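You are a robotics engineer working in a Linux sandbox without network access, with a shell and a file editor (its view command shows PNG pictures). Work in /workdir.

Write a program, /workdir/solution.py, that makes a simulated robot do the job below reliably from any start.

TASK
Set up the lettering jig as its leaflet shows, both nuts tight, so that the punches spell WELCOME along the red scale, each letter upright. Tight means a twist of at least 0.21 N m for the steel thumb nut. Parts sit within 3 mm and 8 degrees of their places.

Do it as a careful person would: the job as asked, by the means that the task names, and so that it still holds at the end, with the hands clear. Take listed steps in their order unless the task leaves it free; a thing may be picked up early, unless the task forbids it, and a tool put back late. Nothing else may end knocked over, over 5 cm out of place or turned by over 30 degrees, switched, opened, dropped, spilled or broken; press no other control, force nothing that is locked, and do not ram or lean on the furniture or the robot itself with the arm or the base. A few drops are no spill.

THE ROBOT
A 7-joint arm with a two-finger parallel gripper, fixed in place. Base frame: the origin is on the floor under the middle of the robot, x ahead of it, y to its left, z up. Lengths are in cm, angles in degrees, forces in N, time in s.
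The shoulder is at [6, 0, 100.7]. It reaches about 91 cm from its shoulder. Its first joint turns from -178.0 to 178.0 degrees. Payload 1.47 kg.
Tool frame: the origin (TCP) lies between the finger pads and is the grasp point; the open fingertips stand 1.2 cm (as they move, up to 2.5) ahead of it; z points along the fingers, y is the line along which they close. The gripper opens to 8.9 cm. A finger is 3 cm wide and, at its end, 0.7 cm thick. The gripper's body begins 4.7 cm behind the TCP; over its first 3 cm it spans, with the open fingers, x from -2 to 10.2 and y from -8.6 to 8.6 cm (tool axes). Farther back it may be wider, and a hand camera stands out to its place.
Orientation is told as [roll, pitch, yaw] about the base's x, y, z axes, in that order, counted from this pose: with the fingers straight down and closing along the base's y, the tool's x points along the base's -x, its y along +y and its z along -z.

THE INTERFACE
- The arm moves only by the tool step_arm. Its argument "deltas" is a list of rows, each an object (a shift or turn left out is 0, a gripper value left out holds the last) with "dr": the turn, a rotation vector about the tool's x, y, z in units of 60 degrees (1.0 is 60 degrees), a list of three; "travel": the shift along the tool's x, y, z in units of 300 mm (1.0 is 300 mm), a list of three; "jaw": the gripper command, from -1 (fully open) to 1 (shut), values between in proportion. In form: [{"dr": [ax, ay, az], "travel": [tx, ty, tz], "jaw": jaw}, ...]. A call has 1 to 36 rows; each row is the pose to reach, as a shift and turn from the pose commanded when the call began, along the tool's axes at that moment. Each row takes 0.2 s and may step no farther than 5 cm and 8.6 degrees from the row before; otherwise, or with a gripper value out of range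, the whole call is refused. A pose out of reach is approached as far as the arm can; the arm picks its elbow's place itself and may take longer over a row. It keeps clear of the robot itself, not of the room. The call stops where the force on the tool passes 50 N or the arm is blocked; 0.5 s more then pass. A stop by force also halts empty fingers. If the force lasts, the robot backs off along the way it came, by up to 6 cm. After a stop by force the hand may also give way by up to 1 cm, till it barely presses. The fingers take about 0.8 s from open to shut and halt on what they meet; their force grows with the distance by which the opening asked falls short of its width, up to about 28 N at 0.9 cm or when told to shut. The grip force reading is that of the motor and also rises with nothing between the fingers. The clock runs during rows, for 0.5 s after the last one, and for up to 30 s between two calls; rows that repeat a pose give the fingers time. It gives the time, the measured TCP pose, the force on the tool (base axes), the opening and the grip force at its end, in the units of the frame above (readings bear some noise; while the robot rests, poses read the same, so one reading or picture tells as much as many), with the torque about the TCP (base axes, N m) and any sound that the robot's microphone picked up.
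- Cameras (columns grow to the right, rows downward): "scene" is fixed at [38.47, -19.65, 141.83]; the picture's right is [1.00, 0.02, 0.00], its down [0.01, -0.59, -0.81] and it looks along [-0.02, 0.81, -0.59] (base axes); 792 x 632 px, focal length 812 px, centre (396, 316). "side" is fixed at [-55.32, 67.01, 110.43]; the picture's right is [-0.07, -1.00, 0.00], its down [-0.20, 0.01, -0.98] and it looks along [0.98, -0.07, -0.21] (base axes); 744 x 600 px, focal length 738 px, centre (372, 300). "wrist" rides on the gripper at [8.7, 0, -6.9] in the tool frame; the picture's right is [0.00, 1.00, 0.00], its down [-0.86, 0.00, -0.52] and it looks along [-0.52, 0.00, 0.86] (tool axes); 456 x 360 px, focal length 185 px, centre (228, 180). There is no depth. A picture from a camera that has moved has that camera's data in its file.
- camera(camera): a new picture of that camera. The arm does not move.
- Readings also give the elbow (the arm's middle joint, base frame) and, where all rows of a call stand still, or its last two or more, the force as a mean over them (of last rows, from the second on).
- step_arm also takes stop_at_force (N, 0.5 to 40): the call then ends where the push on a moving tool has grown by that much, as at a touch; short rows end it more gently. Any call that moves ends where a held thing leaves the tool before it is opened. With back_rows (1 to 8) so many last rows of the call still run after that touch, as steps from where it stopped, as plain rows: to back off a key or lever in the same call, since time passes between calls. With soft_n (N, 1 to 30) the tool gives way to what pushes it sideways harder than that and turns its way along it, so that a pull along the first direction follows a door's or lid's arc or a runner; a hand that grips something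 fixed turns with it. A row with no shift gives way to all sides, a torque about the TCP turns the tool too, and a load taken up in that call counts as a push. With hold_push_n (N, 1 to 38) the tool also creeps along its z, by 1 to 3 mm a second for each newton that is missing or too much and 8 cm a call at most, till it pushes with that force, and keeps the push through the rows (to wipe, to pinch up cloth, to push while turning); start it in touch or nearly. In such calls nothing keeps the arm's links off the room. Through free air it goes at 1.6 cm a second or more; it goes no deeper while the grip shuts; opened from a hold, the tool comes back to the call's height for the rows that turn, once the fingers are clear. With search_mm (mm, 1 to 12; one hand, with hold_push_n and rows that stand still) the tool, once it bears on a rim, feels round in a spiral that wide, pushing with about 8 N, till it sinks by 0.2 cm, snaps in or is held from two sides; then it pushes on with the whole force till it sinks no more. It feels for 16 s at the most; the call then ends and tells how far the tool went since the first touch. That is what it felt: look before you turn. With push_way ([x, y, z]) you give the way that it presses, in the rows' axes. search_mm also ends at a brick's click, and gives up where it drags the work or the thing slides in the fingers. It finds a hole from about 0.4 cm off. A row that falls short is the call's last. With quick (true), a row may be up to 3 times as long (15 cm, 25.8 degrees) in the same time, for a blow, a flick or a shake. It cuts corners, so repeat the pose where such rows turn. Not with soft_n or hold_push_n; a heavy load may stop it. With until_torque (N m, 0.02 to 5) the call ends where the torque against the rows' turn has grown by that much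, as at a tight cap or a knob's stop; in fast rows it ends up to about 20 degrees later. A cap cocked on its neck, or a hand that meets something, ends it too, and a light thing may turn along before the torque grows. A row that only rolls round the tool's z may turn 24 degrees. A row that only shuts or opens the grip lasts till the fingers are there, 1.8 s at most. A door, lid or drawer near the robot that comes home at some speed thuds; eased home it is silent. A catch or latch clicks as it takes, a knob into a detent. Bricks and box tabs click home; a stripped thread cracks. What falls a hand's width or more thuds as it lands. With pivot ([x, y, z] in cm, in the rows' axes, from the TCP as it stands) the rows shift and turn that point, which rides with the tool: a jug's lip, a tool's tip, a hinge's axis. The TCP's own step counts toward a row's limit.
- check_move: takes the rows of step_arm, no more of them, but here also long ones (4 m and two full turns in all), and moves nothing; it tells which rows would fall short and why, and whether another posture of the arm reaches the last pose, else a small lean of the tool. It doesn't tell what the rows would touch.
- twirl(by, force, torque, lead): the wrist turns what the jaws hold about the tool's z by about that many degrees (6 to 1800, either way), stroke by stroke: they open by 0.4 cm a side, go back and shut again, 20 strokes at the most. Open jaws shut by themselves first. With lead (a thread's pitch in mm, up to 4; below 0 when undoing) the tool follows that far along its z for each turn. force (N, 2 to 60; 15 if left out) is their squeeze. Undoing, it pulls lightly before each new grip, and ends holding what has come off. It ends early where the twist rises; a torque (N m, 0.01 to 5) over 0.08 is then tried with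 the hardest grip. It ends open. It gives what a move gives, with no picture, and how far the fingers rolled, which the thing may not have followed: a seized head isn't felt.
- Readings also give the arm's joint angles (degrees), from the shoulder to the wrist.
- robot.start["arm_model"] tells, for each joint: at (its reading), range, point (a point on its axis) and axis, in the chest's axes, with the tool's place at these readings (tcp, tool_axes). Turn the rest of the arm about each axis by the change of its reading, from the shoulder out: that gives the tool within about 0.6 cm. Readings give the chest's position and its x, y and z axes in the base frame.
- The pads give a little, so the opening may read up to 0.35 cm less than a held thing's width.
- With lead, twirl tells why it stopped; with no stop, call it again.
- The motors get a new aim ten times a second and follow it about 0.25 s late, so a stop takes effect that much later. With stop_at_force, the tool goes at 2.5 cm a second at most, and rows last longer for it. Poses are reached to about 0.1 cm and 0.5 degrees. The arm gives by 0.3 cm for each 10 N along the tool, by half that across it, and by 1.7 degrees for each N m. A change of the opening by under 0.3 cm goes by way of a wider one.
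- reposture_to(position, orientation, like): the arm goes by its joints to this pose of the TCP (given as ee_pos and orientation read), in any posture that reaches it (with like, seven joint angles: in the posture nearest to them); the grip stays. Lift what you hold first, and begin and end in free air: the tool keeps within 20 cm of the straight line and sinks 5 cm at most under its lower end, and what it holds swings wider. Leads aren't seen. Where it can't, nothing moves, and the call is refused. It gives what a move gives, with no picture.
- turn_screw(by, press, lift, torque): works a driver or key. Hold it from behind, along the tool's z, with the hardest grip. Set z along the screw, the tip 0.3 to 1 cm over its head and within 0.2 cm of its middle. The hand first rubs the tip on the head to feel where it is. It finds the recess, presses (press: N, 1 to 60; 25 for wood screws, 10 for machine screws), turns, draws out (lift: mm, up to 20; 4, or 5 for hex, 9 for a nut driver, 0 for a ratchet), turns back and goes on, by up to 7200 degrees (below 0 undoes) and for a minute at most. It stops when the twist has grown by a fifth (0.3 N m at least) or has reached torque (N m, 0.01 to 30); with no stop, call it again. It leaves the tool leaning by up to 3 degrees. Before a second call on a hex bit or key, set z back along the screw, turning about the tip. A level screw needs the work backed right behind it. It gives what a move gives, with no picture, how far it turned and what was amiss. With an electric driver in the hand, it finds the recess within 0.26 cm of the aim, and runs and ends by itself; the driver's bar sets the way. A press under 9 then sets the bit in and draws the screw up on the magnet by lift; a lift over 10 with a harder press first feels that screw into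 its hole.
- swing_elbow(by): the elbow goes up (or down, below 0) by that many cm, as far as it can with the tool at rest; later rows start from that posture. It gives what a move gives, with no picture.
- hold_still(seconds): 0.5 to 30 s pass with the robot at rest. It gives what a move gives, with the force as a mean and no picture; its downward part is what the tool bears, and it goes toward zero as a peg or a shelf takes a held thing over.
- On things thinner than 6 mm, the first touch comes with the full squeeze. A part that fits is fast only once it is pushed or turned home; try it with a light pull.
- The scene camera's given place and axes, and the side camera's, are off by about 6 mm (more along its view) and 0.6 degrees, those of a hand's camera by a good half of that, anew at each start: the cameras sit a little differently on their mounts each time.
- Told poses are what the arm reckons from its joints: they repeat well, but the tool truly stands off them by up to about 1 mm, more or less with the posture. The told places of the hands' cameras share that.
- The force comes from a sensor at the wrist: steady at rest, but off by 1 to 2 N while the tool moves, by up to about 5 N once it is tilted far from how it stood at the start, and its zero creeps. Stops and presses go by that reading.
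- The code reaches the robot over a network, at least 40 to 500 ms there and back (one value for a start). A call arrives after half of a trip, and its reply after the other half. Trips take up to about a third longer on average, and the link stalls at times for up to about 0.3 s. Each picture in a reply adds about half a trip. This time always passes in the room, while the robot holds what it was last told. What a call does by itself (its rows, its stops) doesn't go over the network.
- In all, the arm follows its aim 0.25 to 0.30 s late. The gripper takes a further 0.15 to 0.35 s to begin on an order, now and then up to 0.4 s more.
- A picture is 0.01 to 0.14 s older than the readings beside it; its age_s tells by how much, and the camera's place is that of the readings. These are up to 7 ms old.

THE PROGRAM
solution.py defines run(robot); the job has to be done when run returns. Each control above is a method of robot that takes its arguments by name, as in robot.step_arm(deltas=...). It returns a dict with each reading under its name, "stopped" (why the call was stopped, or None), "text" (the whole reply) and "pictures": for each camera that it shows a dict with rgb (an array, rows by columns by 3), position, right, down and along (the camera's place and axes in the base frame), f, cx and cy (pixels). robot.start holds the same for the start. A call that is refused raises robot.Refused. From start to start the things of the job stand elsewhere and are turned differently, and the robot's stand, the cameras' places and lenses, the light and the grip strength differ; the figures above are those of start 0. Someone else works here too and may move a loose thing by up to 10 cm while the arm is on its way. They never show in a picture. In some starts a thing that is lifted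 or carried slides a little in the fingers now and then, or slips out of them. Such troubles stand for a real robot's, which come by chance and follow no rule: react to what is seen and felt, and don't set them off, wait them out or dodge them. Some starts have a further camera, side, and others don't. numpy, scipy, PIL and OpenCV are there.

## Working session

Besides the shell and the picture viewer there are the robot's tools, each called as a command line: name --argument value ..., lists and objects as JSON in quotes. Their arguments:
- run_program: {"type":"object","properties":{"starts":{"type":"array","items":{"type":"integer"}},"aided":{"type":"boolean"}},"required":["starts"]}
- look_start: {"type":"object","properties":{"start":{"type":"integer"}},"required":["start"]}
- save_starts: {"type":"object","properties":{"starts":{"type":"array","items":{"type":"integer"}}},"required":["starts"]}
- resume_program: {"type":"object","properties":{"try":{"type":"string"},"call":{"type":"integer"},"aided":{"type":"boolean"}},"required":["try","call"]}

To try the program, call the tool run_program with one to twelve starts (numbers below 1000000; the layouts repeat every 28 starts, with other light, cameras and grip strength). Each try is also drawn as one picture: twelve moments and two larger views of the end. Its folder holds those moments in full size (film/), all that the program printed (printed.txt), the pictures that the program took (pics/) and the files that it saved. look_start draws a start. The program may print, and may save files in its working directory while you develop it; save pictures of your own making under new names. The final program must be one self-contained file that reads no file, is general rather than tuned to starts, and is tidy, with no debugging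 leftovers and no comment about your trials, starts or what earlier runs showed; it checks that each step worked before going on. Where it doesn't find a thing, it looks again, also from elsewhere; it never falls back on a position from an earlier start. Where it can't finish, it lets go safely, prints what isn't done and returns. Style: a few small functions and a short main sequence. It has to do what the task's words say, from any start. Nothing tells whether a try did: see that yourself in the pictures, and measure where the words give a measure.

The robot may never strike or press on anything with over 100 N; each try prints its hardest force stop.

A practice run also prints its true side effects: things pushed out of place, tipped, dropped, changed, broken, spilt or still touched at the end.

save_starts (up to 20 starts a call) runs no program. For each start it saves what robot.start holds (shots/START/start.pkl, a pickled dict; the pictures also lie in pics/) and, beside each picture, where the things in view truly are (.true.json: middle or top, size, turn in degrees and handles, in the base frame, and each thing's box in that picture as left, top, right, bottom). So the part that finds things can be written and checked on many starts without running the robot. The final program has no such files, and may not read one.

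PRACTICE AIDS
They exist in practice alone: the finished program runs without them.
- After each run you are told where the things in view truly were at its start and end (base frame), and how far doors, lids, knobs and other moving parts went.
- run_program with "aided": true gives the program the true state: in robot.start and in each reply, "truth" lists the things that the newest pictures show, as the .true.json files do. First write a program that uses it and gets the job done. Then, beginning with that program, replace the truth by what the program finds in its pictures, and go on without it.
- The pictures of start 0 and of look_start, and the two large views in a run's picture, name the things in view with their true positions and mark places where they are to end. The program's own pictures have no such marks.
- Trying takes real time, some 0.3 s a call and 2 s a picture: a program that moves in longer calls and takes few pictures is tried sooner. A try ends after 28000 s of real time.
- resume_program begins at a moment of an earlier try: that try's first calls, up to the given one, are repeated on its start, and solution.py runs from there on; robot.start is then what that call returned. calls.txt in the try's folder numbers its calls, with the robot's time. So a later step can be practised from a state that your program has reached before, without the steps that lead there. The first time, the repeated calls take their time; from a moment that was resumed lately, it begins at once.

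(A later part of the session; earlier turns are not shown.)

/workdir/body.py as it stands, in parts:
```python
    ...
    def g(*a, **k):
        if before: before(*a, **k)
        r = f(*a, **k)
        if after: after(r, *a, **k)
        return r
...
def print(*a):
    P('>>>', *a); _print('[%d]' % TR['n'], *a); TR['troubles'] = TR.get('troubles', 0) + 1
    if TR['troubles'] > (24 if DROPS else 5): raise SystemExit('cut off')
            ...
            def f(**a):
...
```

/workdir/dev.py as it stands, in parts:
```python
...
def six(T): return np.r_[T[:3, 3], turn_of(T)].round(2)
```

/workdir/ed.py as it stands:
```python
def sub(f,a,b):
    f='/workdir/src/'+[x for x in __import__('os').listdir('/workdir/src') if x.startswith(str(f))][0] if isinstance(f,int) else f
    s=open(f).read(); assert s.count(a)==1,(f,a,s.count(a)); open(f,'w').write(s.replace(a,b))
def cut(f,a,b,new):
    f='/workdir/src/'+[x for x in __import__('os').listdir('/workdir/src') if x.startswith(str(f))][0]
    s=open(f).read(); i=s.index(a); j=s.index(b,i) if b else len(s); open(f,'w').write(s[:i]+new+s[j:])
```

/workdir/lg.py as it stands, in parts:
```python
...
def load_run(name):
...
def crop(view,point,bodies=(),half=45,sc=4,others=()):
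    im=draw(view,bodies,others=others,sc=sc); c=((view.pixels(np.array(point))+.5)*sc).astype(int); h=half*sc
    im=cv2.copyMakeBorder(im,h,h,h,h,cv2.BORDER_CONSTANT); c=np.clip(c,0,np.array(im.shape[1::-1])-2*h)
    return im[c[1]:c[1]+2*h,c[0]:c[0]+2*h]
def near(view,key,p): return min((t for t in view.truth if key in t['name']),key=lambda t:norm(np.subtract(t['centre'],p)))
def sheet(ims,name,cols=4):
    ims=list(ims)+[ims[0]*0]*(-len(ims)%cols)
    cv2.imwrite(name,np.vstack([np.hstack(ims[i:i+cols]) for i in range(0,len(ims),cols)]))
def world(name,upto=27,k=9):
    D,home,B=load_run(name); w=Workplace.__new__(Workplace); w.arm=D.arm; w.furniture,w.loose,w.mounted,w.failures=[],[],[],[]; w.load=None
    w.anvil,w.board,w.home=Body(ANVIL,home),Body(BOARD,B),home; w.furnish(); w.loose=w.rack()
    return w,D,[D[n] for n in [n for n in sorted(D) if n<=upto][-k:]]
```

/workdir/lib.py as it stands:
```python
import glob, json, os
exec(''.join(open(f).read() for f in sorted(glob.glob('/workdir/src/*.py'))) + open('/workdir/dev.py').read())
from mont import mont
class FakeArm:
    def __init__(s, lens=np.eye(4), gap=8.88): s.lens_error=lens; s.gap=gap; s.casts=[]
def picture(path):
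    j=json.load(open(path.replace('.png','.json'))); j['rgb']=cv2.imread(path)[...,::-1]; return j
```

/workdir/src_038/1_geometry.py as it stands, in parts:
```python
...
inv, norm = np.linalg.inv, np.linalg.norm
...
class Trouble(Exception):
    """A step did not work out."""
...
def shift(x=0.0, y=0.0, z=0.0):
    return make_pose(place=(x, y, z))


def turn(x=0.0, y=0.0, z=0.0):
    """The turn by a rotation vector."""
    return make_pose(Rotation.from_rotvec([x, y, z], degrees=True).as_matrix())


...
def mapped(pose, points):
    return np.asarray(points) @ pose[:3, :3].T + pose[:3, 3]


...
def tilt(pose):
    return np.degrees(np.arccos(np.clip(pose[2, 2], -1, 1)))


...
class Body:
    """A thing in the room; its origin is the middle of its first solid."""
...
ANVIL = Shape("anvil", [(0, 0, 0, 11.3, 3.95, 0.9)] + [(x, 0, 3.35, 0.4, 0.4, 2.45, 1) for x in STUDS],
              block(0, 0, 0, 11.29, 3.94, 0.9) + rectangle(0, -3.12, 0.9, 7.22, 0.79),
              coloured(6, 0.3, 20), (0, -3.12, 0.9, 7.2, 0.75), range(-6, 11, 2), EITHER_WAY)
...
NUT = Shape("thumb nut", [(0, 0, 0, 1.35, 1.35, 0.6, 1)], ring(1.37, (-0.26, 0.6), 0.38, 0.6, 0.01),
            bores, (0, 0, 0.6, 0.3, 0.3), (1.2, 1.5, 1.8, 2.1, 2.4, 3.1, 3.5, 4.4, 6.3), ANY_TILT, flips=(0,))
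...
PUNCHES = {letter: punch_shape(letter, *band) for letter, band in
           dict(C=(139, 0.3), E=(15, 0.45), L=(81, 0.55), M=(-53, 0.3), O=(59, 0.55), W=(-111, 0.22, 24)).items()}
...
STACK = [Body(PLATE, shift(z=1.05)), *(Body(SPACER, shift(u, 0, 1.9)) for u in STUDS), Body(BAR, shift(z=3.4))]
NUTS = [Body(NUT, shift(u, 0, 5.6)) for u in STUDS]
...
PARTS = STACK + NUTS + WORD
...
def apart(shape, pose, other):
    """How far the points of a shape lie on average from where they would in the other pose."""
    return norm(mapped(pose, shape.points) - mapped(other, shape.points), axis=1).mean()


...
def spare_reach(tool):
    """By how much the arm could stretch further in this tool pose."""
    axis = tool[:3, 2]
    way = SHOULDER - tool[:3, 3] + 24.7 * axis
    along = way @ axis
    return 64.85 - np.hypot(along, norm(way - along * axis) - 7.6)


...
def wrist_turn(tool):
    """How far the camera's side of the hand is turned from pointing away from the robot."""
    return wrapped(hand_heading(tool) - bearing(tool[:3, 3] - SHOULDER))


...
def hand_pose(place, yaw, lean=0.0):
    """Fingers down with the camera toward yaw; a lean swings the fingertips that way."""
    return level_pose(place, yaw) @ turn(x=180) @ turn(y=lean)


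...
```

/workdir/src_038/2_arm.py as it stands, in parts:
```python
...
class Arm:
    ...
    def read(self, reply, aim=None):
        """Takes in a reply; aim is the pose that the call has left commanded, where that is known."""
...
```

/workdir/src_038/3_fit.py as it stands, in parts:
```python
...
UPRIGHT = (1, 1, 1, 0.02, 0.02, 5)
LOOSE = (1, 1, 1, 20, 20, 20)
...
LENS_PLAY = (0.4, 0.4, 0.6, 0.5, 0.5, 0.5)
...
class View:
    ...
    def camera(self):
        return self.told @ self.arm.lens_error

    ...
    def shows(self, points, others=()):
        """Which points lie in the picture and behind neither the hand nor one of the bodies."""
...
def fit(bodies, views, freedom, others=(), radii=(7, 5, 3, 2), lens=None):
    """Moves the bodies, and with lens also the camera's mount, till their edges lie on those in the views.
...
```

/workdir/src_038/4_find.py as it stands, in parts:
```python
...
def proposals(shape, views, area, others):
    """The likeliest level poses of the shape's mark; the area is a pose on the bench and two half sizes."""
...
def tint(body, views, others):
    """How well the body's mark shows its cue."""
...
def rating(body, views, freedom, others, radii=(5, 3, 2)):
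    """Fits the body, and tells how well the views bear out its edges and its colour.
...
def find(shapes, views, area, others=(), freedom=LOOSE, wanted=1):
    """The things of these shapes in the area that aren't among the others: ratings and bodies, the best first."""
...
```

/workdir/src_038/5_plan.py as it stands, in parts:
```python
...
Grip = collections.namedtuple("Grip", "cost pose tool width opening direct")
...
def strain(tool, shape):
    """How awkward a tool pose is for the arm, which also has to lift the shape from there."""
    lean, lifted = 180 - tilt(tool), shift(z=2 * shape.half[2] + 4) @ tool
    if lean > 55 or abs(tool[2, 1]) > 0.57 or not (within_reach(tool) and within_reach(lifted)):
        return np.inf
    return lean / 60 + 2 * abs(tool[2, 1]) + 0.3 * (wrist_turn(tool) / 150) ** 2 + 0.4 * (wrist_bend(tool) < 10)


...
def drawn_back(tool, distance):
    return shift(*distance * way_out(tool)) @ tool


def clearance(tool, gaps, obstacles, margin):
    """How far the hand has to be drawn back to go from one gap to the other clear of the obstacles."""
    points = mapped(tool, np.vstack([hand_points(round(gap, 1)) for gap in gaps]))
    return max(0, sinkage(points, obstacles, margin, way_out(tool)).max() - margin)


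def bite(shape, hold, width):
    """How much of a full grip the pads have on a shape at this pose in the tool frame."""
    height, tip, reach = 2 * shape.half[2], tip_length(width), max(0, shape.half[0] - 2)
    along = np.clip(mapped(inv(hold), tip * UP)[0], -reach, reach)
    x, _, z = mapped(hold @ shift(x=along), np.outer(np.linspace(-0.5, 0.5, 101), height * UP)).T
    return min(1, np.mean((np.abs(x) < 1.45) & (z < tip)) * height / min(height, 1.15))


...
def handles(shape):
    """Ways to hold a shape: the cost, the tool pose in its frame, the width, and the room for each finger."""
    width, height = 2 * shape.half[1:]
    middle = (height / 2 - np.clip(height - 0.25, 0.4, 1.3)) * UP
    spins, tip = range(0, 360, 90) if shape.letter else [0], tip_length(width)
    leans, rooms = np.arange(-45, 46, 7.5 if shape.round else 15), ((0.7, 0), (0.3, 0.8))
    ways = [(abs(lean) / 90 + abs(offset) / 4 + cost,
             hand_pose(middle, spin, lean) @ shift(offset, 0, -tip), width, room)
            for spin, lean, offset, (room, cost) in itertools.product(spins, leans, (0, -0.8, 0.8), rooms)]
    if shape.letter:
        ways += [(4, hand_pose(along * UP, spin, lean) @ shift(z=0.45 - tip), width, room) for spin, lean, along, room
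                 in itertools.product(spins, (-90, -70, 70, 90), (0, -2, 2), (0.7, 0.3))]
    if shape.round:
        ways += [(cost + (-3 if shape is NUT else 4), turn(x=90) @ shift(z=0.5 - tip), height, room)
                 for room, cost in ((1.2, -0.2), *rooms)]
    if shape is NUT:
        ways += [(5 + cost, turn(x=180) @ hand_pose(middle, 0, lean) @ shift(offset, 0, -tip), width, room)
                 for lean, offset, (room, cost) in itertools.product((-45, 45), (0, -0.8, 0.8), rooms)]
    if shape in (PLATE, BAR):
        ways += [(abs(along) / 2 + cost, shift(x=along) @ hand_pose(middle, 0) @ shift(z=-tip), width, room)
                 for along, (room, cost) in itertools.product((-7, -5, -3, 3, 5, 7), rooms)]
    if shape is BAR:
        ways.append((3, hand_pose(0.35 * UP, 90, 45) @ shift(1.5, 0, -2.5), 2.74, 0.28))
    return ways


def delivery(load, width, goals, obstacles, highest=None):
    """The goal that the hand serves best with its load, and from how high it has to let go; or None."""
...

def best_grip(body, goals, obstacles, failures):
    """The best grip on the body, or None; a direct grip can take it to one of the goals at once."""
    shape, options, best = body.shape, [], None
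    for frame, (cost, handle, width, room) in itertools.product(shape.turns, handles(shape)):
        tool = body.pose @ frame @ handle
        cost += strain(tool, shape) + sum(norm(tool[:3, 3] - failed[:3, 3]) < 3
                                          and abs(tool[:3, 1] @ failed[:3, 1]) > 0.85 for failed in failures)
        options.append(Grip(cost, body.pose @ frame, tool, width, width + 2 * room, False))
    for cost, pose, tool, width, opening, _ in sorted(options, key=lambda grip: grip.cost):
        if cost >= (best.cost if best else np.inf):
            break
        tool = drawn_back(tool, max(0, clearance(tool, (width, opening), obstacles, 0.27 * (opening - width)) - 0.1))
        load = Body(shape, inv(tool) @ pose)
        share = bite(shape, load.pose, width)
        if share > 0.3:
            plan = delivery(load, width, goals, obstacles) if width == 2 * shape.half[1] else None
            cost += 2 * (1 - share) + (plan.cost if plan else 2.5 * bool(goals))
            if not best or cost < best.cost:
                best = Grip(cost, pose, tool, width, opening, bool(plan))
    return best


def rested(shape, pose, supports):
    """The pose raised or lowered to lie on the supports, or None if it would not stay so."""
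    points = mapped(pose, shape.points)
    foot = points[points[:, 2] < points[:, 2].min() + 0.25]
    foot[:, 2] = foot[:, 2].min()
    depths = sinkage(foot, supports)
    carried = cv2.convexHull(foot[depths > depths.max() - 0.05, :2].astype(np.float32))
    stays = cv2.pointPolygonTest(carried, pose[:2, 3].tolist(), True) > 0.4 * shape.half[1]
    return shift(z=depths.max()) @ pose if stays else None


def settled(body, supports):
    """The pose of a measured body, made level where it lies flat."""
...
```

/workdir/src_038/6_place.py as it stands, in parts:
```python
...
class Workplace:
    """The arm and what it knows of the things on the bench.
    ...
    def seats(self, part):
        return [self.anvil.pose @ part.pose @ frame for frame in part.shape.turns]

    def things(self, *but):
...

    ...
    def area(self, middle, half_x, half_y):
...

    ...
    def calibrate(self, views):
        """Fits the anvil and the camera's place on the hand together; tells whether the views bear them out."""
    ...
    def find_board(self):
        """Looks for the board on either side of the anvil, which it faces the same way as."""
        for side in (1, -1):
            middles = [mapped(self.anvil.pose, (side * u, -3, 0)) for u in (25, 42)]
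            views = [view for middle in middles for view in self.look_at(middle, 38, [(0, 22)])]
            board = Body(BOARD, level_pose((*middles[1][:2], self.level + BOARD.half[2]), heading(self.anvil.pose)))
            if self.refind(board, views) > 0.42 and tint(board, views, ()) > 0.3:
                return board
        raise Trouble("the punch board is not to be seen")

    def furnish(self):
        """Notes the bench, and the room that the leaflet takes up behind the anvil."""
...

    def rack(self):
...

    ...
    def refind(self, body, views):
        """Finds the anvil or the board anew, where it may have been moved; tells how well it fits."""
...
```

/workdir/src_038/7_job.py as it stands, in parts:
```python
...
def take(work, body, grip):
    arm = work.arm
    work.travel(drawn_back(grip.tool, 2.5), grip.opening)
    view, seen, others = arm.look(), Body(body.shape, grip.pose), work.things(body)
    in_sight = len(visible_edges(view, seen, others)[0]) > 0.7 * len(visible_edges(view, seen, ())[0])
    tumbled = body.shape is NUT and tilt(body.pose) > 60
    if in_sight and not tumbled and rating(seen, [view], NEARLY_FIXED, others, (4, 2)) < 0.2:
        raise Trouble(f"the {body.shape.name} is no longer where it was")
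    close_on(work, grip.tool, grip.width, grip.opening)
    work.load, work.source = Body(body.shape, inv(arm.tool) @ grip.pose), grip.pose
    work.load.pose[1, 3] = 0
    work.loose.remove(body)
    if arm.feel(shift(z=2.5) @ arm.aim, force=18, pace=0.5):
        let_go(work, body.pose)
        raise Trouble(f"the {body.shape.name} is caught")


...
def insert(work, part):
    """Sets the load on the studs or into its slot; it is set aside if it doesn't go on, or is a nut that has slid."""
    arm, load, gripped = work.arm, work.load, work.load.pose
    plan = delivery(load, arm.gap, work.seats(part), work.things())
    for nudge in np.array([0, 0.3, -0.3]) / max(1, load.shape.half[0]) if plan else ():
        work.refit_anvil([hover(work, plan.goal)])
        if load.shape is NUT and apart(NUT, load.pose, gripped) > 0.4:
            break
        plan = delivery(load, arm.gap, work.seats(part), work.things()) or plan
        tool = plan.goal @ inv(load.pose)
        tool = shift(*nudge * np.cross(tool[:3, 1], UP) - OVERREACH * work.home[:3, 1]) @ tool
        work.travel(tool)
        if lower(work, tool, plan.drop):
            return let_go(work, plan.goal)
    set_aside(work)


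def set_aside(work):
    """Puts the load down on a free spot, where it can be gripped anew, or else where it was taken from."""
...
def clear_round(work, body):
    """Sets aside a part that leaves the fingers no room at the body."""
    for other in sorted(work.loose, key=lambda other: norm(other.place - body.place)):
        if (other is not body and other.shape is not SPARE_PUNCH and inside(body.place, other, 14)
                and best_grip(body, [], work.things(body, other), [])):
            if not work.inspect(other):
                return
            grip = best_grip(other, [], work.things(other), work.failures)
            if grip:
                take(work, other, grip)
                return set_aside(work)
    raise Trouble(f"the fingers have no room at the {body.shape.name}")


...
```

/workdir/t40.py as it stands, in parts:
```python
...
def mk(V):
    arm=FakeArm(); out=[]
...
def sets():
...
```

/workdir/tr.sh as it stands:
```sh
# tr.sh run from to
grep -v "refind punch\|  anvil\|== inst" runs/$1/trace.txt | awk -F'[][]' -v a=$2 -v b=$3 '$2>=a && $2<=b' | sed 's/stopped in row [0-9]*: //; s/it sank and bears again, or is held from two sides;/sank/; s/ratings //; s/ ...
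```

```bash
cd /workdir && cat > p1.py <<'E'
from ed import *
sub(5,'''    """Ways to hold a shape: the cost, the tool pose in its frame, the width, and the room for each finger."""''','''    """Ways to hold a shape: the cost, the tool pose in its frame, the width, and the room for the nearer finger.

    A hand that stands to one side of a ring draws it out of a tight corner as it shuts.
    """''')
sub(5,'''                 for room, cost in ((1.2, -0.2), *rooms)]
''','''                 for room, cost in ((1.2, -0.2), *rooms)]
        ways += [(0.5 + abs(lean) / 90 + abs(offset) / 4 + abs(side) / 4 + cost,
                  hand_pose(middle, 0, lean) @ shift(offset, side, -tip), width, room) for lean, offset, side, (room, cost)
                 in itertools.product(leans[4:9], (0, -0.8, 0.8), (-2.3, -1.2, 1.2, 2.3), rooms)]
''')
cut(5,'def best_grip','def rested','''def gripped(shape, pose, tool):
    """The load that a thing becomes when the fingers have shut on it and centred it."""
    hold = inv(tool) @ pose
    return Body(shape, shift(y=-hold[1, 3]) @ hold)


def best_grip(body, goals, obstacles, failures):
    """The best grip on the body, or None; a direct grip can take it to one of the goals at once."""
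    shape, options, best = body.shape, [], None
    for frame, (cost, handle, width, room) in itertools.product(shape.turns, handles(shape)):
        tool = body.pose @ frame @ handle
        cost += strain(tool, shape) + sum(norm(tool[:3, 3] - failed[:3, 3]) < 3
                                          and abs(tool[:3, 1] @ failed[:3, 1]) > 0.85 for failed in failures)
        options.append((cost, body.pose @ frame, tool, width, room))
    for cost, pose, tool, width, room in sorted(options, key=lambda option: option[0]):
        if cost >= (best.cost if best else np.inf):
            break
        opening = width + 2 * (room + abs((inv(tool) @ pose)[1, 3]))
        gaps = np.linspace(width, opening, 2 + int((opening - width) / 2.5))
        tool = drawn_back(tool, max(0, clearance(tool, gaps, obstacles, 0.54 * min(room, 0.7)) - 0.1))
        load = gripped(shape, pose, tool)
        share = bite(shape, load.pose, width)
        if share > 0.3:
            plan = delivery(load, width, goals, obstacles) if width == 2 * shape.half[1] else None
            cost += 2 * (1 - share) + (plan.cost if plan else 2.5 * bool(goals))
            if not best or cost < best.cost:
                best = Grip(cost, pose, tool, width, opening, bool(plan))
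    return best


''')
sub(7,'''    work.load, work.source = Body(body.shape, inv(arm.tool) @ grip.pose), grip.pose
    work.load.pose[1, 3] = 0
''','''    work.load, work.source = gripped(body.shape, grip.pose, arm.tool), grip.pose
''')
sub(7,"arm, load, gripped = work.arm","arm, load, first_hold = work.arm")
sub(7,"apart(NUT, load.pose, gripped)","apart(NUT, load.pose, first_hold)")
E
python3 p1.py; cat > t55.py <<'E'
from lg import *
import time
for n in (209,239,269,299,329):
    w,D,vs=world('038_start206',n,3); w.mounted=list(STACK)
    w.anvil.pose=w.home@shift(.26,-2.24)@turn(z=10.75)
    w.loose=w.rack()
    t=near(vs[-1],'nut',(48.1,53,74.8)); b=Body(NUT,shift(*t['centre'])); rating(b,vs,LOOSE,w.things()); b.pose=settled(b,w.things())
    t0=time.time(); g=best_grip(b,w.seats(NUTS[0]),w.things(),[]); print(g and ('%.2f'%g.cost,g.direct,g.opening,round(180-tilt(g.tool)),round(wrist_turn(g.tool)),round(spare_reach(g.tool),1),mapped(inv(w.board.pose),g.tool[:3,3]),(inv(w.board.pose)@g.tool)[:3,1],(inv(g.tool)@g.pose)[:3,3]),'%.0fs'%(time.time()-t0))
E
python3 t55.py; sh tr.sh 038_start203 227 350 170
```

```text
('2.94', True, np.float64(5.699999999999996), 3, -13, np.float64(5.1), array([-12.21,  10.98,   2.87]), array([ 0.99, -0.13,  0.03]), array([-0.71, -1.2 ,  2.33])) 19s
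('2.20', True, np.float64(8.700000000000006), 5, -8, np.float64(2.2), array([-11.1 ,  11.3 ,   2.72]), array([ 1.  , -0.06,  0.01]), array([-0.74, -2.3 ,  2.32])) 14s
('3.11', True, np.float64(5.700000000000006), 5, -13, np.float64(5.9), array([-12.29,  10.93,   2.91]), array([ 0.99, -0.13,  0.05]), array([-0.72, -1.2 ,  2.37])) 25s
('3.10', True, np.float64(5.70000000000001), 4, -14, np.float64(2.5), array([-12.16,  11.22,   2.96]), array([ 0.99, -0.15,  0.02]), array([-0.73, -1.2 ,  2.53])) 24s
('2.30', True, np.float64(6.499999999999995), 3, -12, np.float64(3.0), array([-12.22,  11.26,   2.99]), array([ 0.99, -0.11,  0.02]), array([-0.74, -1.2 ,  2.55])) 18s
[227] DROP spacer [-43.1 -4.3 8.1]
[227] >>> Trouble: dropped.
[252] refind anvil 0.83 [0.96 -4.82 0 0. 0.01 21.09] [np.float64(69.3), np.float64(68.0)] 
[252] stock -CEELM-OW [('bar', -12.6, -11.0, 0.9, 17), ('cer', 11.3, -3.0, 1.1, 1), ('nut', 7.4, -13.4, 0.3, 0), ('cer', -40.5, -3.9, 2.7, 92), ('nut', 17.2, 2.0, 1.1, 4)
[258] inspect spacer True [11.3 -3. 1.1] 0.95 0.95 1 err[-0.07 0.13 0.01] tilt 0/0 
[258] grip spacer cost 0.39 direct True open 3.6 lean 8 wrist -2 spare 7.1 hold [-0.06 0. 2.08]
[262] closed gap 2.2 off [-0.03 0.04 0.03] F [-0.8 0.9 0. ] hover [1.0]
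[265] load [0.07 0.02 0.08 -0.01 0.01 0. ] err[-0.17 0.17 0.06] tilt 0/0
[267] lower True drop 0.53 [-0.05 -0.02 0.54] [-0.27 -0.11 0.29] F [-1.7 1.5 -0.6]
[274] inspect spacer True [-43. -4.5 2.4] 0.79 0.79 1 err[-0.08 0.12 0.01] tilt 0/0 in anvil [-9.43 -0.1 1.9 0. 0. 11.11]
[280] inspect spacer True [-40.5 -3.9 2.7] 0.79 0.79 1 err[-0.09 0.07 0.03] tilt 87/90 in anvil [-6.85 -0.41 2.22 67.06 -58.17 -32.96]
[280] grip spacer None
[280] >>> Trouble: the fingers have no room at the spacer.
[304] refind anvil 0.82 [0.94 -4.83 0 0. 0.01 21.1 ] [np.float64(69.3), np.float64(68.0)] 
[304] stock -CEELM--W [('bar', -12.7, -11.0, 0.8, 17), ('nut', 7.4, -13.3, 0.3, 1), ('cer', -40.5, -3.8, 2.6, 90), ('nut', 17.2, 2.0, 1.1, 2)]
[310] inspect spacer True [-40.5 -3.8 2.7] 0.78 0.78 1 err[-0.07 0.1 0. ] tilt 89/90 in anvil [-6.84 -0.41 2.19 54.15 -71.51 -14.85]
[310] grip spacer None
[310] >>> Trouble: the fingers have no room at the spacer.
[334] refind anvil 0.79 [0.96 -4.82 0 0. 0.01 21.07] [np.float64(69.3), np.float64(68.0)] 
[334] stock -CEELM-OW [('bar', -12.6, -10.9, 0.9, 18), ('nut', 7.4, -13.3, 0.3, 1), ('nut', 17.2, 2.0, 1.1, 6), ('cer', -40.5, -3.8, 2.7, 89)]
[340] inspect spacer True [-40.5 -3.8 2.7] 0.79 0.79 1 err[-0.08 0.08 0.04] tilt 88/90 in anvil [-6.84 -0.41 2.23 -86.46 -73.62 115.69]
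[340] grip spacer cost 5.39 direct True open 2.8 lean 52 wrist -72 spare 1.8 hold [0.9 0. 2.75]
[343] REPOSE [-87.1, 15.7, 161.9, 123.4, -6.6, 51.9, 4.9] None
[348] closed gap 2.2 off [-0.03 0.02 -0.03] F [-1. -0.4 0.4] hover [0.66]
```

```bash
cd /workdir && cat > p1.py <<'E'
from ed import *
sub(5,'''def best_grip(body, goals, obstacles, failures):
    """The best grip on the body, or None; a direct grip can take it to one of the goals at once."""''','''def best_grip(body, goals, obstacles, failures, slack=0.0):
    """The best grip on the body, or None; a direct grip can take it to one of the goals at once.

    With slack, the hand may brush against what is beside it.
    """''')
sub(5,"0.54 * min(room, 0.7)) - 0.1","0.54 * min(room, 0.7) - slack) - 0.1")
sub(7,'''    """Sets aside a part that leaves the fingers no room at the body."""''','''    """Sets aside a part that leaves the fingers no room at the body, or else works the body out of its corner."""''')
sub(7,'''    raise Trouble(f"the fingers have no room at the {body.shape.name}")
''','''    grip = best_grip(body, [], work.things(body), work.failures, slack=0.45)
    if not grip:
        raise Trouble(f"the fingers have no room at the {body.shape.name}")
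    take(work, body, grip)
    set_aside(work)
''')
E
python3 p1.py; cat > t56.py <<'E'
from lg import *
D,home,B=load_run('038_start202'); ns=sorted(D); print(ns[:40]); L=D.arm.lens_error
def fresh():
    w=Workplace.__new__(Workplace); w.arm=D.arm; w.furniture,w.loose,w.mounted,w.failures=[],[],[],[]; w.load=None; w.board=None; w.level=74.2
    return w
for lo in (0,20,40):
    vs=[D[n] for n in ns if lo<n<=lo+12]; w=fresh(); D.arm.lens_error=np.eye(4)
    w.anvil=find([ANVIL],vs[:2],w.area(home[:3,3],55,55),(),UPRIGHT)[0][1]
    for v in (vs[:3],vs):
        w.calibrate(v); print(lo,len(v),six(inv(home)@w.anvil.pose),six(w.arm.lens_error),'%.2f'%fit([Body(ANVIL,w.anvil.pose)],v,UPRIGHT,[w.anvil],(2,))[0],[round(x.camera[2,3]-74) for x in v])
    if lo==0: sheet([crop(v,w.anvil.place,[w.anvil],half=100,sc=2) for v in vs],'pics/a.png',3)
D.arm.lens_error=L; a=Body(ANVIL,home); print('true',fit([a],[D[n] for n in ns if n<=12],UPRIGHT,[a],(3,2)),six(L))
E
python3 t56.py
```

```text
[2, 4, 6, 8, 10, 12, 14, 16, 18, 20, 22, 24, 26, 28, 30, 32, 34, 36, 38, 40, 42, 44, 46, 48, 50, 52, 54, 56, 58, 60, 62, 64, 66, 68, 70, 72, 74, 84, 86, 88]Traceback (most recent call last):
  File "/workdir/t56.py", line 8, in <module>
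    w.anvil=find([ANVIL],vs[:2],w.area(home[:3,3],55,55),(),UPRIGHT)[0][1]
                                ~~~~~~^^^^^^^^^^^^^^^^^^
  File "<string>", line 916, in area
AttributeError: 'Workplace' object has no attribute 'anvil'
```

View /workdir/pics/a.png

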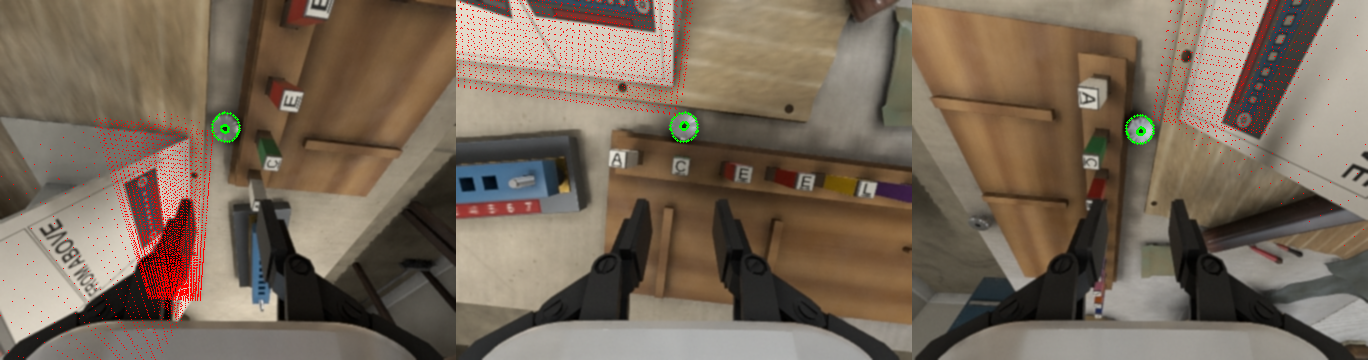

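```bash
cd /workdir && sed -i 's/w.board=None; w.level/w.board=w.anvil=None; w.level/' t56.py && python3 t56.py
```

```text
[2, 4, 6, 8, 10, 12, 14, 16, 18, 20, 22, 24, 26, 28, 30, 32, 34, 36, 38, 40, 42, 44, 46, 48, 50, 52, 54, 56, 58, 60, 62, 64, 66, 68, 70, 72, 74, 84, 86, 88]
0 3 [ 2.77 -1.61  2.81  0.    0.   -0.18] [ 0.06  1.31  0.1  -0.19  0.66  0.08] 0.79 [45, 45, 49]
0 6 [1.51 0.13 1.09 0.   0.   0.26] [ 0.77 -0.83  0.61 -0.09 -0.65 -0.37] 0.65 [44, 44, 48, 29, 30, 29]
20 3 [ 2.95 -1.47  2.91  0.    0.   -0.45] [ 0.47  0.99  0.21 -0.61  0.44  0.26] 0.80 [46, 46, 49]
20 6 [1.07 0.14 0.07 0.   0.01 0.32] [ 0.55 -0.85  1.67  0.29 -0.73 -0.59] 0.68 [44, 44, 47, 28, 29, 28]
40 3 [ 2.71 -1.51  2.92  0.    0.   -0.17] [ 0.03  1.29  0.06 -0.11  0.66  0.1 ] 0.78 [46, 46, 49]
40 6 [ 1.5   0.01 -0.46  0.    0.    0.21] [-1.1  -0.66  0.59 -0.03  1.95  0.08] 0.68 [45, 45, 48, 29, 30, 29]
true [0.83] [ 0.01 -0.41 -0.38  0.18  0.24 -0.21]
```

View /workdir/pics/a.png

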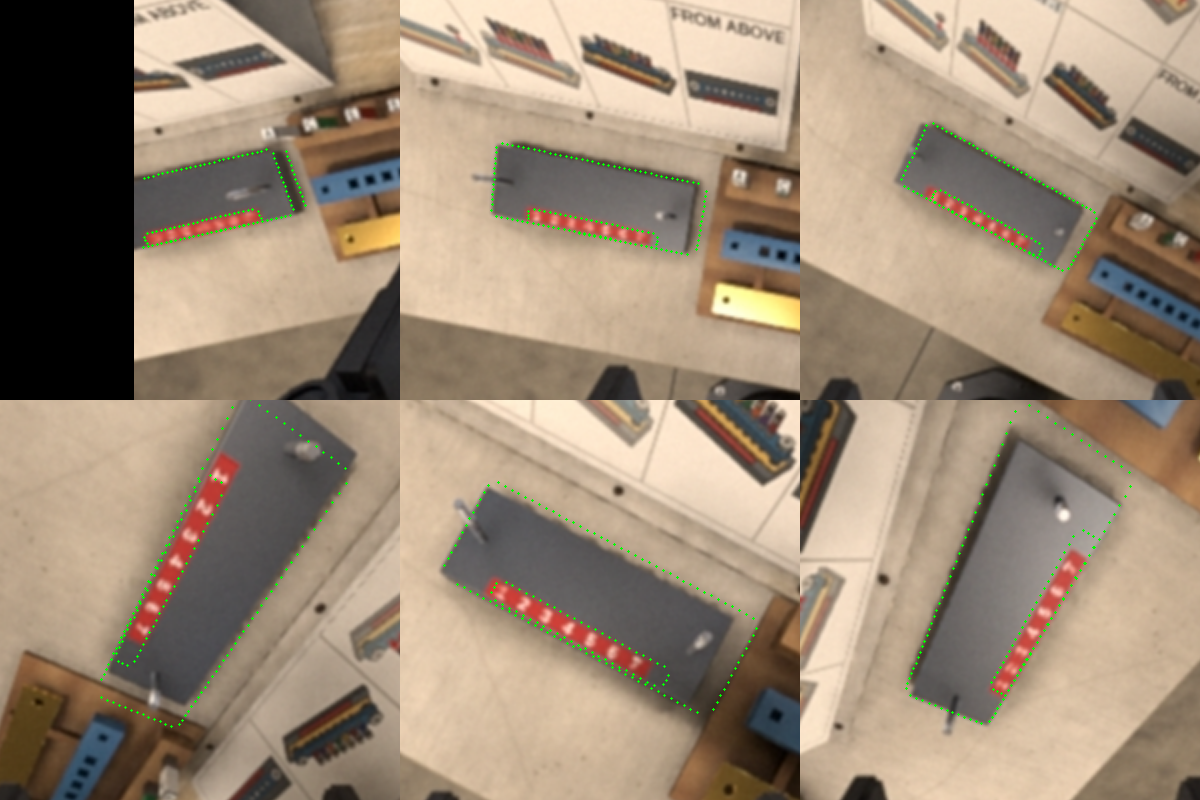

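```bash
cd /workdir && cat t43.py | head -40; cat > svs.py <<'E'
from t40 import *
def all_sets():
    for st,V,L,home,B in sets():
        if st in ('91','87a'): continue
        yield st,V[:-11]+V[-9:-6],V[-11:-9],V[-9:],L,home,B
    for d in sorted(glob.glob('runs/03[7-9]_*')+glob.glob('runs/04*')):
        if not os.path.exists(d+'/log.pkl'): continue
        _,L,home,B=pickle.load(open(d+'/log.pkl','rb')); V=[]; f=open(d+'/views.pkl','rb')
        while f.peek(1) and len(V)<40: V.append(pickle.load(f))
        n=int([l for l in open(d+'/trace.txt') if ' stock ' in l][0].split(']')[0][1:]); V=[v for v in V if v[0]<=n]
        yield d[5:],V[-17:-11],V[-11:-9],V[-9:],L,home,B
        if len(V)>20: yield d[5:]+'a',V[:6],V[6:8],V[-9:],L,home,B
        if len(V)>30: yield d[5:]+'b',V[10:16],V[16:18],V[-9:],L,home,B
E
cat > t57.py <<'E'
from svs import *
import time
part=int(sys.argv[1])
if len(sys.argv)>2: exec(open(sys.argv[2]).read())
for i,(st,A,Bv,S,L,home,B) in enumerate(all_sets()):
    if i%2!=part: continue
    arm,vs=mk(A); t0=time.time()
    w=Workplace.__new__(Workplace); w.arm=arm; w.anvil=w.board=None; w.level=74.2
    w.anvil=find([ANVIL],vs[:2],w.area(home[:3,3],55,55),(),UPRIGHT)[0][1]; out=[]
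    for v in (vs[:-3],vs):
        if not w.calibrate(v): out.append('FAIL'); break
        e=six(inv(home)@w.anvil.pose)[:3]; out.append('%s%s %.2f'%('!! ' if norm(e)>(0.6 if v is vs else 1.5) else '',e,fit([Body(ANVIL,w.anvil.pose)],v,UPRIGHT,[w.anvil],(2,))[0]))
    print(st,*out,'%.0fs'%(time.time()-t0),flush=True)
E
cat > par.sh <<'E'
s=$1; shift; (OMP_NUM_THREADS=1 python3 $s 0 "$@" > o0.txt 2>&1 &  OMP_NUM_THREADS=1 python3 $s 1 "$@" > o1.txt 2>&1; wait); cat o0.txt o1.txt
E
time sh par.sh t57.py > o57.txt; grep -c . o57.txt; grep '!!\|FAIL\|Error' o57.txt; tail -3 o57.txt
```

```text
from t40 import *
import time
only=sys.argv[1:]
for st,V,L,home,B in sets():
    if only and st not in only: continue
    t0=time.time()
    arm,vs=mk(V); gl,bv,sw=vs[:-11],vs[-11:-9],vs[-9:]
    w=Workplace.__new__(Workplace); w.arm=arm; w.anvil=w.board=None; w.level=74.2
    w.anvil=find([ANVIL],gl[:2],w.area(home[:3,3],55,55),(),UPRIGHT)[0][1]
    a=w.calibrate(gl); e1=six(inv(home)@w.anvil.pose)[:3]; s1=rating(w.anvil,gl,LEVEL,[w.anvil])
    b=w.calibrate(gl+sw[:3]); e2=six(inv(home)@w.anvil.pose)[:3]
    w.board=Body(BOARD, level_pose((*mapped(w.anvil.pose,(42,-3,0))[:2], w.level + BOARD.half[2]), heading(w.anvil.pose)))
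    r1=w.refind(w.board,bv); e3=six(inv(B)@w.board.pose)[[0,1,5]]; r2=w.refind(w.board,sw)
    both=[w.anvil,w.board]
    s2=fit(both,sw,UPRIGHT,both,(7,5,3,2,2),lens=LENS_PLAY)
    print(st,a,'%.2f'%s1,e1,b,e2,'board %.2f %.2f'%(r1,r2),e3,s2,six(inv(L)@arm.lens_error),six(inv(B)@w.board.pose)[[0,1,2,5]],'%.0fs'%(time.time()-t0),flush=True)
53
14 !! [-0.94  0.1  -1.49] 0.83 [-0.02 -0.01  0.03] 0.79 8s
80 !! [3.23 0.48 4.2 ] 0.82 [-0.02  0.02 -0.14] 0.81 8s
102 !! [ 1.63 -0.94  2.97] 0.75 [ 0.01  0.02 -0.07] 0.82 8s
038_start202a !! [ 2.77 -1.61  2.81] 0.79 !! [1.51 0.13 1.09] 0.65 8s
6 !! [3.11 0.64 4.42] 0.80 [ 0.02 -0.    0.05] 0.77 8s
21 !! [-0.79  0.31 -1.81] 0.91 [-0.06  0.01 -0.03] 0.83 8s
79 !! [-0.86  0.28 -1.69] 0.85 [-0.01  0.01 -0.  ] 0.77 8s
038_start202 !! [ 2.71 -1.51  2.92] 0.78 !! [ 1.5   0.01 -0.46] 0.68 8s
038_start202b !! [ 2.95 -1.47  2.91] 0.80 [-0.03  0.04 -0.01] 0.86 8s
038_start204 [-0.53 -0.1   0.33] 0.85 [0.   0.01 0.21] 0.83 8s
038_start206 [-0.28 -0.1  -0.01] 0.82 [-0.03  0.01  0.06] 0.77 8s
038_start208 [ 0.41 -0.58  1.28] 0.79 [-0.03 -0.02  0.12] 0.81 9s
real	3m45.381s
user	7m3.718s
sys	0m1.354s
```

```bash
cd /workdir && cat > v1.py <<'E'
def calibrate(self, views):
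    self.arm.lens_error = np.eye(4)
    found = find([ANVIL], views, self.area(self.anvil.place, 30, 30), (), UPRIGHT, wanted=2)
    results = [(0.6, None, np.eye(4))]
    def attempt(pose, offset, radii):
        anvil, self.arm.lens_error = Body(ANVIL, pose), shift(*offset)
        share = fit([anvil], views, UPRIGHT, [anvil], radii, lens=LENS_PLAY)[0]
        results.append((share * min(1, 2 * tint(anvil, views, ())), anvil, self.arm.lens_error))
    for guess, offset in itertools.product([self.anvil, *(guess for _, guess in found)], ((0, 0), (0.6, 0), (-0.6, 0), (0, 0.6), (0, -0.6))):
        attempt(guess.pose, offset, (12, 9, 7, 5, 3, 2))
    best = max(results, key=lambda result: result[0])[1] or self.anvil
    ray = views[2].camera[:3, 3] - best.place
    for along, nearer in itertools.product((0, -1.5, 1.5), (0, -0.06, 0.06)):
        attempt(shift(*nearer * ray) @ best.pose @ shift(x=along), (0, 0), (7, 5, 4, 3, 2))
    _, self.anvil, self.arm.lens_error = max(results, key=lambda result: result[0])
    if self.anvil: self.furnish()
    return bool(self.anvil)
Workplace.calibrate=calibrate
_all=all_sets
def all_sets():
    for s in _all():
        if s[0] in ('6','80','102','14','21','79') or '202' in s[0]: yield s
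E
time sh par.sh t57.py v1.py
```

```text
Traceback (most recent call last):
  File "/workdir/t57.py", line 11, in <module>
    if not w.calibrate(v): out.append('FAIL'); break
           ~~~~~~~~~~~^^^
  File "<string>", line 12, in calibrate
IndexError: list index out of range
Traceback (most recent call last):
  File "/workdir/t57.py", line 11, in <module>
    if not w.calibrate(v): out.append('FAIL'); break
           ~~~~~~~~~~~^^^
  File "<string>", line 12, in calibrate
IndexError: list index out of range
real	0m6.857s
user	0m12.169s
sys	0m0.254s
```

```bash
cd /workdir && sed -i 's/views\[2\].camera/views[-1].camera/' v1.py && time sh par.sh t57.py v1.py
```

```text
6 !! [3.01 0.55 5.09] 0.81 [ 0.02 -0.    0.04] 0.76 8s
21 !! [-0.79  0.31 -1.81] 0.91 [-0.06  0.01 -0.03] 0.83 9s
80 !! [3.23 0.48 4.2 ] 0.82 [-0.02  0.02 -0.14] 0.82 9s
038_start202 !! [ 2.71 -1.51  2.92] 0.78 [-0.02  0.03  0.01] 0.87 8s
038_start202b !! [ 2.5  -1.8   2.79] 0.80 [-0.03  0.04  0.01] 0.87 8s
14 !! [-0.91  0.13 -2.51] 0.84 [-0.02 -0.01  0.05] 0.79 8s
79 !! [-1.    0.07 -1.8 ] 0.86 [-0.01  0.01  0.  ] 0.77 8s
102 !! [ 1.03 -0.26  4.28] 0.79 [-0.02  0.02 -0.03] 0.82 9s
038_start202a !! [ 3.45 -2.5   1.49] 0.81 [-0.04  0.04 -0.07] 0.85 8s
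real	0m42.949s
user	1m16.504s
sys	0m0.520s
```

```bash
cd /workdir && cat > p1.py <<'E'
from ed import *
cut(6,'''        found = find([ANVIL], views, self.area(self.anvil.place, 30, 30)''','''        _, self.anvil, self.arm.lens_error = max(''','''        self.arm.lens_error, results = np.eye(4), [(0.6, None, np.eye(4))]
        found = find([ANVIL], views, self.area(self.anvil.place, 30, 30), (), UPRIGHT, wanted=2)
        for guess, (along, *offset), radii in itertools.product(
                [self.anvil, *(guess for _, guess in found)], np.vstack([(0, 0, 0), np.eye(3), -np.eye(3)]) * (1.5, 0.6, 0.6),
                ((12, 9, 7, 5, 3, 2), (6, 4, 3, 2))):
            anvil, self.arm.lens_error = Body(ANVIL, guess.pose @ shift(x=along)), shift(*offset)
            share = fit([anvil], views, UPRIGHT, [anvil], radii, lens=LENS_PLAY)[0]
            results.append((share * min(1, 2 * tint(anvil, views, ())), anvil, self.arm.lens_error))
''')
sub(6,'''        for guess, (along, *offset), radii in itertools.product(
                [self.anvil, *(guess for _, guess in found)], np.vstack([(0, 0, 0), np.eye(3), -np.eye(3)]) * (1.5, 0.6, 0.6),
                ((12, 9, 7, 5, 3, 2), (6, 4, 3, 2))):
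''','''        guesses = [self.anvil, *(guess for _, guess in found)]
        nudges = np.vstack([np.zeros(3), np.eye(3), -np.eye(3)]) * (1.5, 0.6, 0.6)
        for guess, (along, *offset), radii in itertools.product(guesses, nudges, ((12, 9, 7, 5, 3, 2), (6, 4, 3, 2))):
''')
sub(6,"self.refind(board, views) > 0.42","self.refind(board, views) > 0.35")
E
python3 p1.py; time sh par.sh t57.py > o57.txt; grep -c . o57.txt; grep '!!\|FAIL\|Error' o57.txt; awk '{print $(NF-1)}' o57.txt | sort -n | head -4
```

```text
53
14 !! [-0.94  0.1  -1.49] 0.83 [-0.02 -0.    0.03] 0.79 8s
80 !! [3.23 0.48 4.2 ] 0.82 [-0.02  0.02 -0.14] 0.82 8s
102 !! [ 0.07 -1.09  2.69] 0.78 [ 0.02  0.01 -0.01] 0.83 8s
6 !! [3.11 0.64 4.42] 0.80 [ 0.02 -0.    0.05] 0.76 7s
21 !! [-0.72  0.09 -1.72] 0.92 [-0.06  0.01 -0.02] 0.83 8s
79 !! [-0.85  0.05 -1.6 ] 0.86 [-0.03 -0.01  0.03] 0.81 7s
0.76
0.77
0.78
0.79
real	3m34.529s
user	6m56.446s
sys	0m0.988s
```

```bash
cd /workdir && sh tr.sh 038_start207 595 790 170; echo; sh tr.sh 038_start200 280 345 200; grep -A3 "^29[0-2] " runs/038_start200/joints.txt | head -8; grep "^28[5-9] " runs/038_start200/joints.txt
```

```text
[599] inspect punch O True [-33.4 3.3 5.3] 0.81 0.81 1 err[-0.13 0.15 -0.06] tilt 0/0 [0.64 0.41 0.7 0.51] in anvil [1.93 -0.1 4.78 0. 0. 178.78]
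[599] grip punch O cost 0.87 direct True open 2.6 lean 0 wrist 63 spare 8.0 hold [0.8 0 4.82]
[603] closed gap 1.21 off [0.06 -0.07 0. ] F [0.3 0.4 0.6] hover []
[606] load [-0.1 -0.03 -0.04 -0.04 0.21 -0.02] err[0. 0.05 -0.1 ] tilt 1/1
[608] lower True drop 1.27 [0.06 -0.03 1.23] [-0.14 -0.01 -0.17] F [0. -0.1 0.4]
[615] inspect punch O True [-33.4 3.3 5.3] 0.74 0.74 1 err[-0.05 0.11 -0.03] tilt 0/0 [0.69 0.54 0.6 0.53] in anvil [2. -0.1 4.81 0. 0. -1.37]
[621] inspect punch M True [4.4 6.9 4. ] 0.78 0.78 1 err[0. 0.01 -0.06] tilt 0/0 [0.8 0.37 0.4 0.4 ] 
[621] grip punch M cost 0.38 direct True open 2.6 lean 0 wrist 95 spare 12.9 hold [0.8 0 4.82]
[625] closed gap 1.21 off [0.03 0.03 0.02] F [0. 0.6 0.6] hover [0.83]
[628] load [-0.02 -0.01 -0.04 -0.02 -1.14 0.01] err[0.02 0.02 -0.06] tilt 1/0
[630] lower True drop 0.00 [0.05 -0.07 -0.03] [-0.08 -0.24 -0.08] F [0.9 0. 1. ]
[637] inspect punch M True [-31.4 3.6 5.2] 0.81 0.81 1 err[0.01 0.16 -0.08] tilt 0/0 [0.79 0.39 0.44 0.39] in anvil [3.99 -0.09 4.76 0. 0. -0.47]
[637] >>> Trouble: no punch E is to be seen.
[661] refind anvil 0.54 [0.13 -1.22 0. 0 0. 4.77] [np.float64(69.9), np.float64(61.3)] 
[661] stock --------- []
[661] >>> Trouble: no punch E is to be seen.
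[685] refind anvil 0.53 [0.13 -1.23 0. 0 0. 5. ] [np.float64(69.9), np.float64(61.4)] 
[685] stock --------- []
[685] >>> Trouble: no punch E is to be seen.
[709] refind anvil 0.62 [0.12 -1.18 0. 0 0. 4.85] [np.float64(70.0), np.float64(61.4)] 
[709] stock --------- []
[709] >>> Trouble: no punch E is to be seen.
[733] refind anvil 0.62 [0.15 -1.23 0. 0 0. 4.87] [np.float64(69.9), np.float64(61.3)] 
[733] stock --------- [('h E', -8.7, 2.9, 2.6, 118)]
[739] inspect punch E True [-8.8 2.9 2.3] 0.57 0.75 16 err[0. 0.09 -0.05] tilt 112/112 [0. 0. 0. 0.] 
[739] grip punch E cost 7.45 direct False open 2.6 lean 22 wrist -0 spare 28.3 hold [2. 0. 2.07]
[743] closed gap 1.21 off [0.04 0. -0.03] F [-1.3 0.3 0.9] hover [0.73]
[746] load [-0.05 0 0.02 -0.01 -0.2 0 ] err[-0.03 0.08 -0.11] tilt 90/90
[750] set aside [-8. -1. 1.]
[756] inspect punch E True [-8. -0.9 1. ] 0.84 0.84 1 err[-0.04 0 -0.06] tilt 90/90 [0. 0. 0. 0.] 
[756] grip punch E cost 3.42 direct True open 2.6 lean 45 wrist 0 spare 37.6 hold [0.83 0. 4.15]
[760] closed gap 1.21 off [0.01 0. -0.01] F [-1.8 -0.3 1.2] hover [0.95]
[762] DROP punch E [-22.4 1.5 11.4]
[762] >>> Trouble: dropped.
[787] refind anvil 0.62 [0.11 -1.22 0. 0 0. 4.92] [np.float64(69.9), np.float64(61.4)] 
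[787] stock --------- [('h E', -20.3, -2.7, 0.9, 94)]

[281] inspect thumb nut True [12.7 -10.1 0.8] 0.8 0.8 1 err[-0.02 0.01 0.09] tilt 47/45 
[281] grip thumb nut cost 1.78 direct True open 4.1 lean 18 wrist 14 spare 28.5 hold [-0.17 0 2.21]
[285] closed gap 2.75 off [-0.07 0.04 0.05] F [-0.3 0.3 -0.2] hover [0.72]
[288] load [-0.02 0.01 0.02 0. 1.05 0 ] err[-0.09 -0.06 0.08] tilt 1/3
[291] REPOSE [-101.8, 15.5, 165.8, 123.9, -5.2, 51.0, 3.8] None
[292] >>> Trouble: it found no way there; nothing moved.
[295] load [0.04 0.01 0 -0.02 0.17 0. ] err[-0.06 0.02 0.07] tilt 60/58
[299] set aside [-20. -7. 1.7]
[323] refind anvil 0.69 [0.1 -1.92 0 0. 0.01 9.11] [np.float64(69.7), np.float64(64.1)] 
[323] stock -CEELM-OW [('nut', -20.3, -6.0, 1.1, 4)]
[329] inspect thumb nut True [-20.3 -5.9 1. ] 0.87 0.87 1 err[-0.11 0.04 0. ] tilt 0/0 
[329] grip thumb nut cost 0.35 direct True open 4.1 lean 0 wrist -1 spare 19.6 hold [0. 0. 2.17]
[333] closed gap 2.65 off [0.03 -0.01 -0.08] F [0.1 1.3 0.3] hover [0.83]
[335] STOP the held thing left the tool; the commanded pose is now the measured one [34.6, 57.51, 85.17] [-0.4, 0.7, -0.6]
[335] >>> Trouble: the part slipped out of the fingers.
290 800.4 step 17 [-52  29 125 122 -32  58  23] r 48 z 106 lean 20 wrist 0 spare 23.3 53 
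291 802.2 swin 0 [-102   16  166  124   -5   51    4] r 48 z 106 lean 20 wrist 0 spare 23.4 53 ['out of reach, approached as far as the arm can: row 1']
293 803.6 step 2 [-102   16  166  124   -5   51    4] r 48 z 106 lean 20 wrist 0 spare 23.4 52 
294 833.0 step 17 [-103  -16  175  134   84   -5  -73] r 51 z 81 lean 31 wrist -0 spare 33.2 -9 
296 835.7 step 7 [-94 -17 166 133  87  -2 -75] r 51 z 81 lean 31 wrist -0 spare 33.2 -9 
285 786.6 step 2 [-111  -29  133  129   68   32  -67] r 50 z 77 lean 18 wrist 14 spare 28.4 11 
286 788.6 step 6 [-107  -25  128  130   62   33  -62] r 50 z 80 lean 18 wrist 14 spare 28.5 15 
287 793.9 step 22 [-111  -64  141   47   57   99   46] r 65 z 85 lean 30 wrist -68 spare 1.8 71 
289 796.1 step 25 [-121  -76  144   20   56  109   47] r 64 z 85 lean 30 wrist -59 spare 0.1 77 ['out of reach, approached as far as the arm can: row 4 (row 4: the arm is stretched; short by 0.2 cm and 4.0 degrees)']
```

```bash
cd /workdir && cat > t58.py <<'E'
from lg import *
import sys
if len(sys.argv)>1:
    sh=PUNCHES['E']; sh.stances=sh.stances[2:]+[turn(y=s*a) for s in (1,-1) for a in eval(sys.argv[1])]
ims=[]
for n in (577,661,685,709,733):
    w,D,vs=world('038_start207',n,12); w.mounted=PARTS[:12]; w.refind(w.anvil,vs); w.loose=w.rack()
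    tr=[t for v in vs for t in v.truth if 'red letter' in t['name'] and t['tilt']>60]
    if not tr: continue
    t=tr[0]; p=np.array(t['centre'])
    sh=PUNCHES['E']; area=w.area(mapped(w.board.pose,(-10,1,0)),45,18)
    print(n,t['tilt'],[mapped(inv(w.board.pose),m[:3,3]).round(1).tolist() for m in proposals(sh,vs,area,w.things())],[(round(s,2),(b.place-p).round(1),round(tilt(b.pose))) for s,b in find([sh],vs,area,w.things())])
    ims+=[crop(v,p,half=60,sc=2) for v in sorted(vs,key=lambda v:norm(v.camera[:3,3]-p)+99*(not v.shows(p[None])[0]))[:6]]
sheet(ims,'pics/a.png',6)
E
python3 t58.py; python3 t58.py "(90,115,65,40)"
```

```text
577 112 [[-8.2, 1.3, 2.2], [-29.3, 0.7, 1.2], [-35.0, 0.3, 2.2], [-37.0, 0.2, 2.2]] []
661 112 [[-29.3, 0.7, 1.2], [-8.2, 1.2, 2.2], [-41.0, -0.3, 1.2], [-35.2, 0.2, 2.2]] []
685 112 [[-29.3, 0.7, 1.2], [-8.3, 1.2, 2.2], [-40.8, -0.3, 1.2], [-33.0, 0.5, 1.2]] []
709 112 [[-29.3, 0.7, 1.2], [-8.3, 1.2, 2.2], [-40.8, -0.3, 1.2], [-31.3, 0.5, 2.2]] []
733 112 [[-8.2, 1.2, 2.2], [-29.3, 0.7, 1.2], [-41.0, -0.2, 1.2], [-35.2, 0.2, 1.2]] [(np.float64(0.33), array([ 0.6, -0.4,  0.3]), 102)]
577 112 [[-8.2, 1.3, 2.2], [-29.3, 0.7, 1.2], [-35.0, 0.3, 2.2], [-37.0, 0.2, 2.2]] [(np.float64(0.32), array([ 0.7, -0.6,  0.7]), 120)]
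661 112 [[-29.3, 0.7, 1.2], [-8.2, 1.2, 2.2], [-41.0, -0.3, 1.2], [-35.2, 0.2, 2.2]] []
685 112 [[-29.3, 0.7, 1.2], [-8.3, 1.2, 2.2], [-40.8, -0.3, 1.2], [-33.0, 0.5, 1.2]] [(np.float64(0.39), array([-25.8,  21.8,   0.2]), 103), (np.float64(0.38), array([ 0.3, -0.1,  0.1]), 115)]
709 112 [[-29.3, 0.7, 1.2], [-8.3, 1.2, 2.2], [-40.8, -0.3, 1.2], [-31.3, 0.5, 2.2]] []
733 112 [[-8.2, 1.2, 2.2], [-29.3, 0.7, 1.2], [-41.0, -0.2, 1.2], [-35.2, 0.2, 1.2]] [(np.float64(0.32), array([ 0.7, -0.4,  0.4]), 114)]
```

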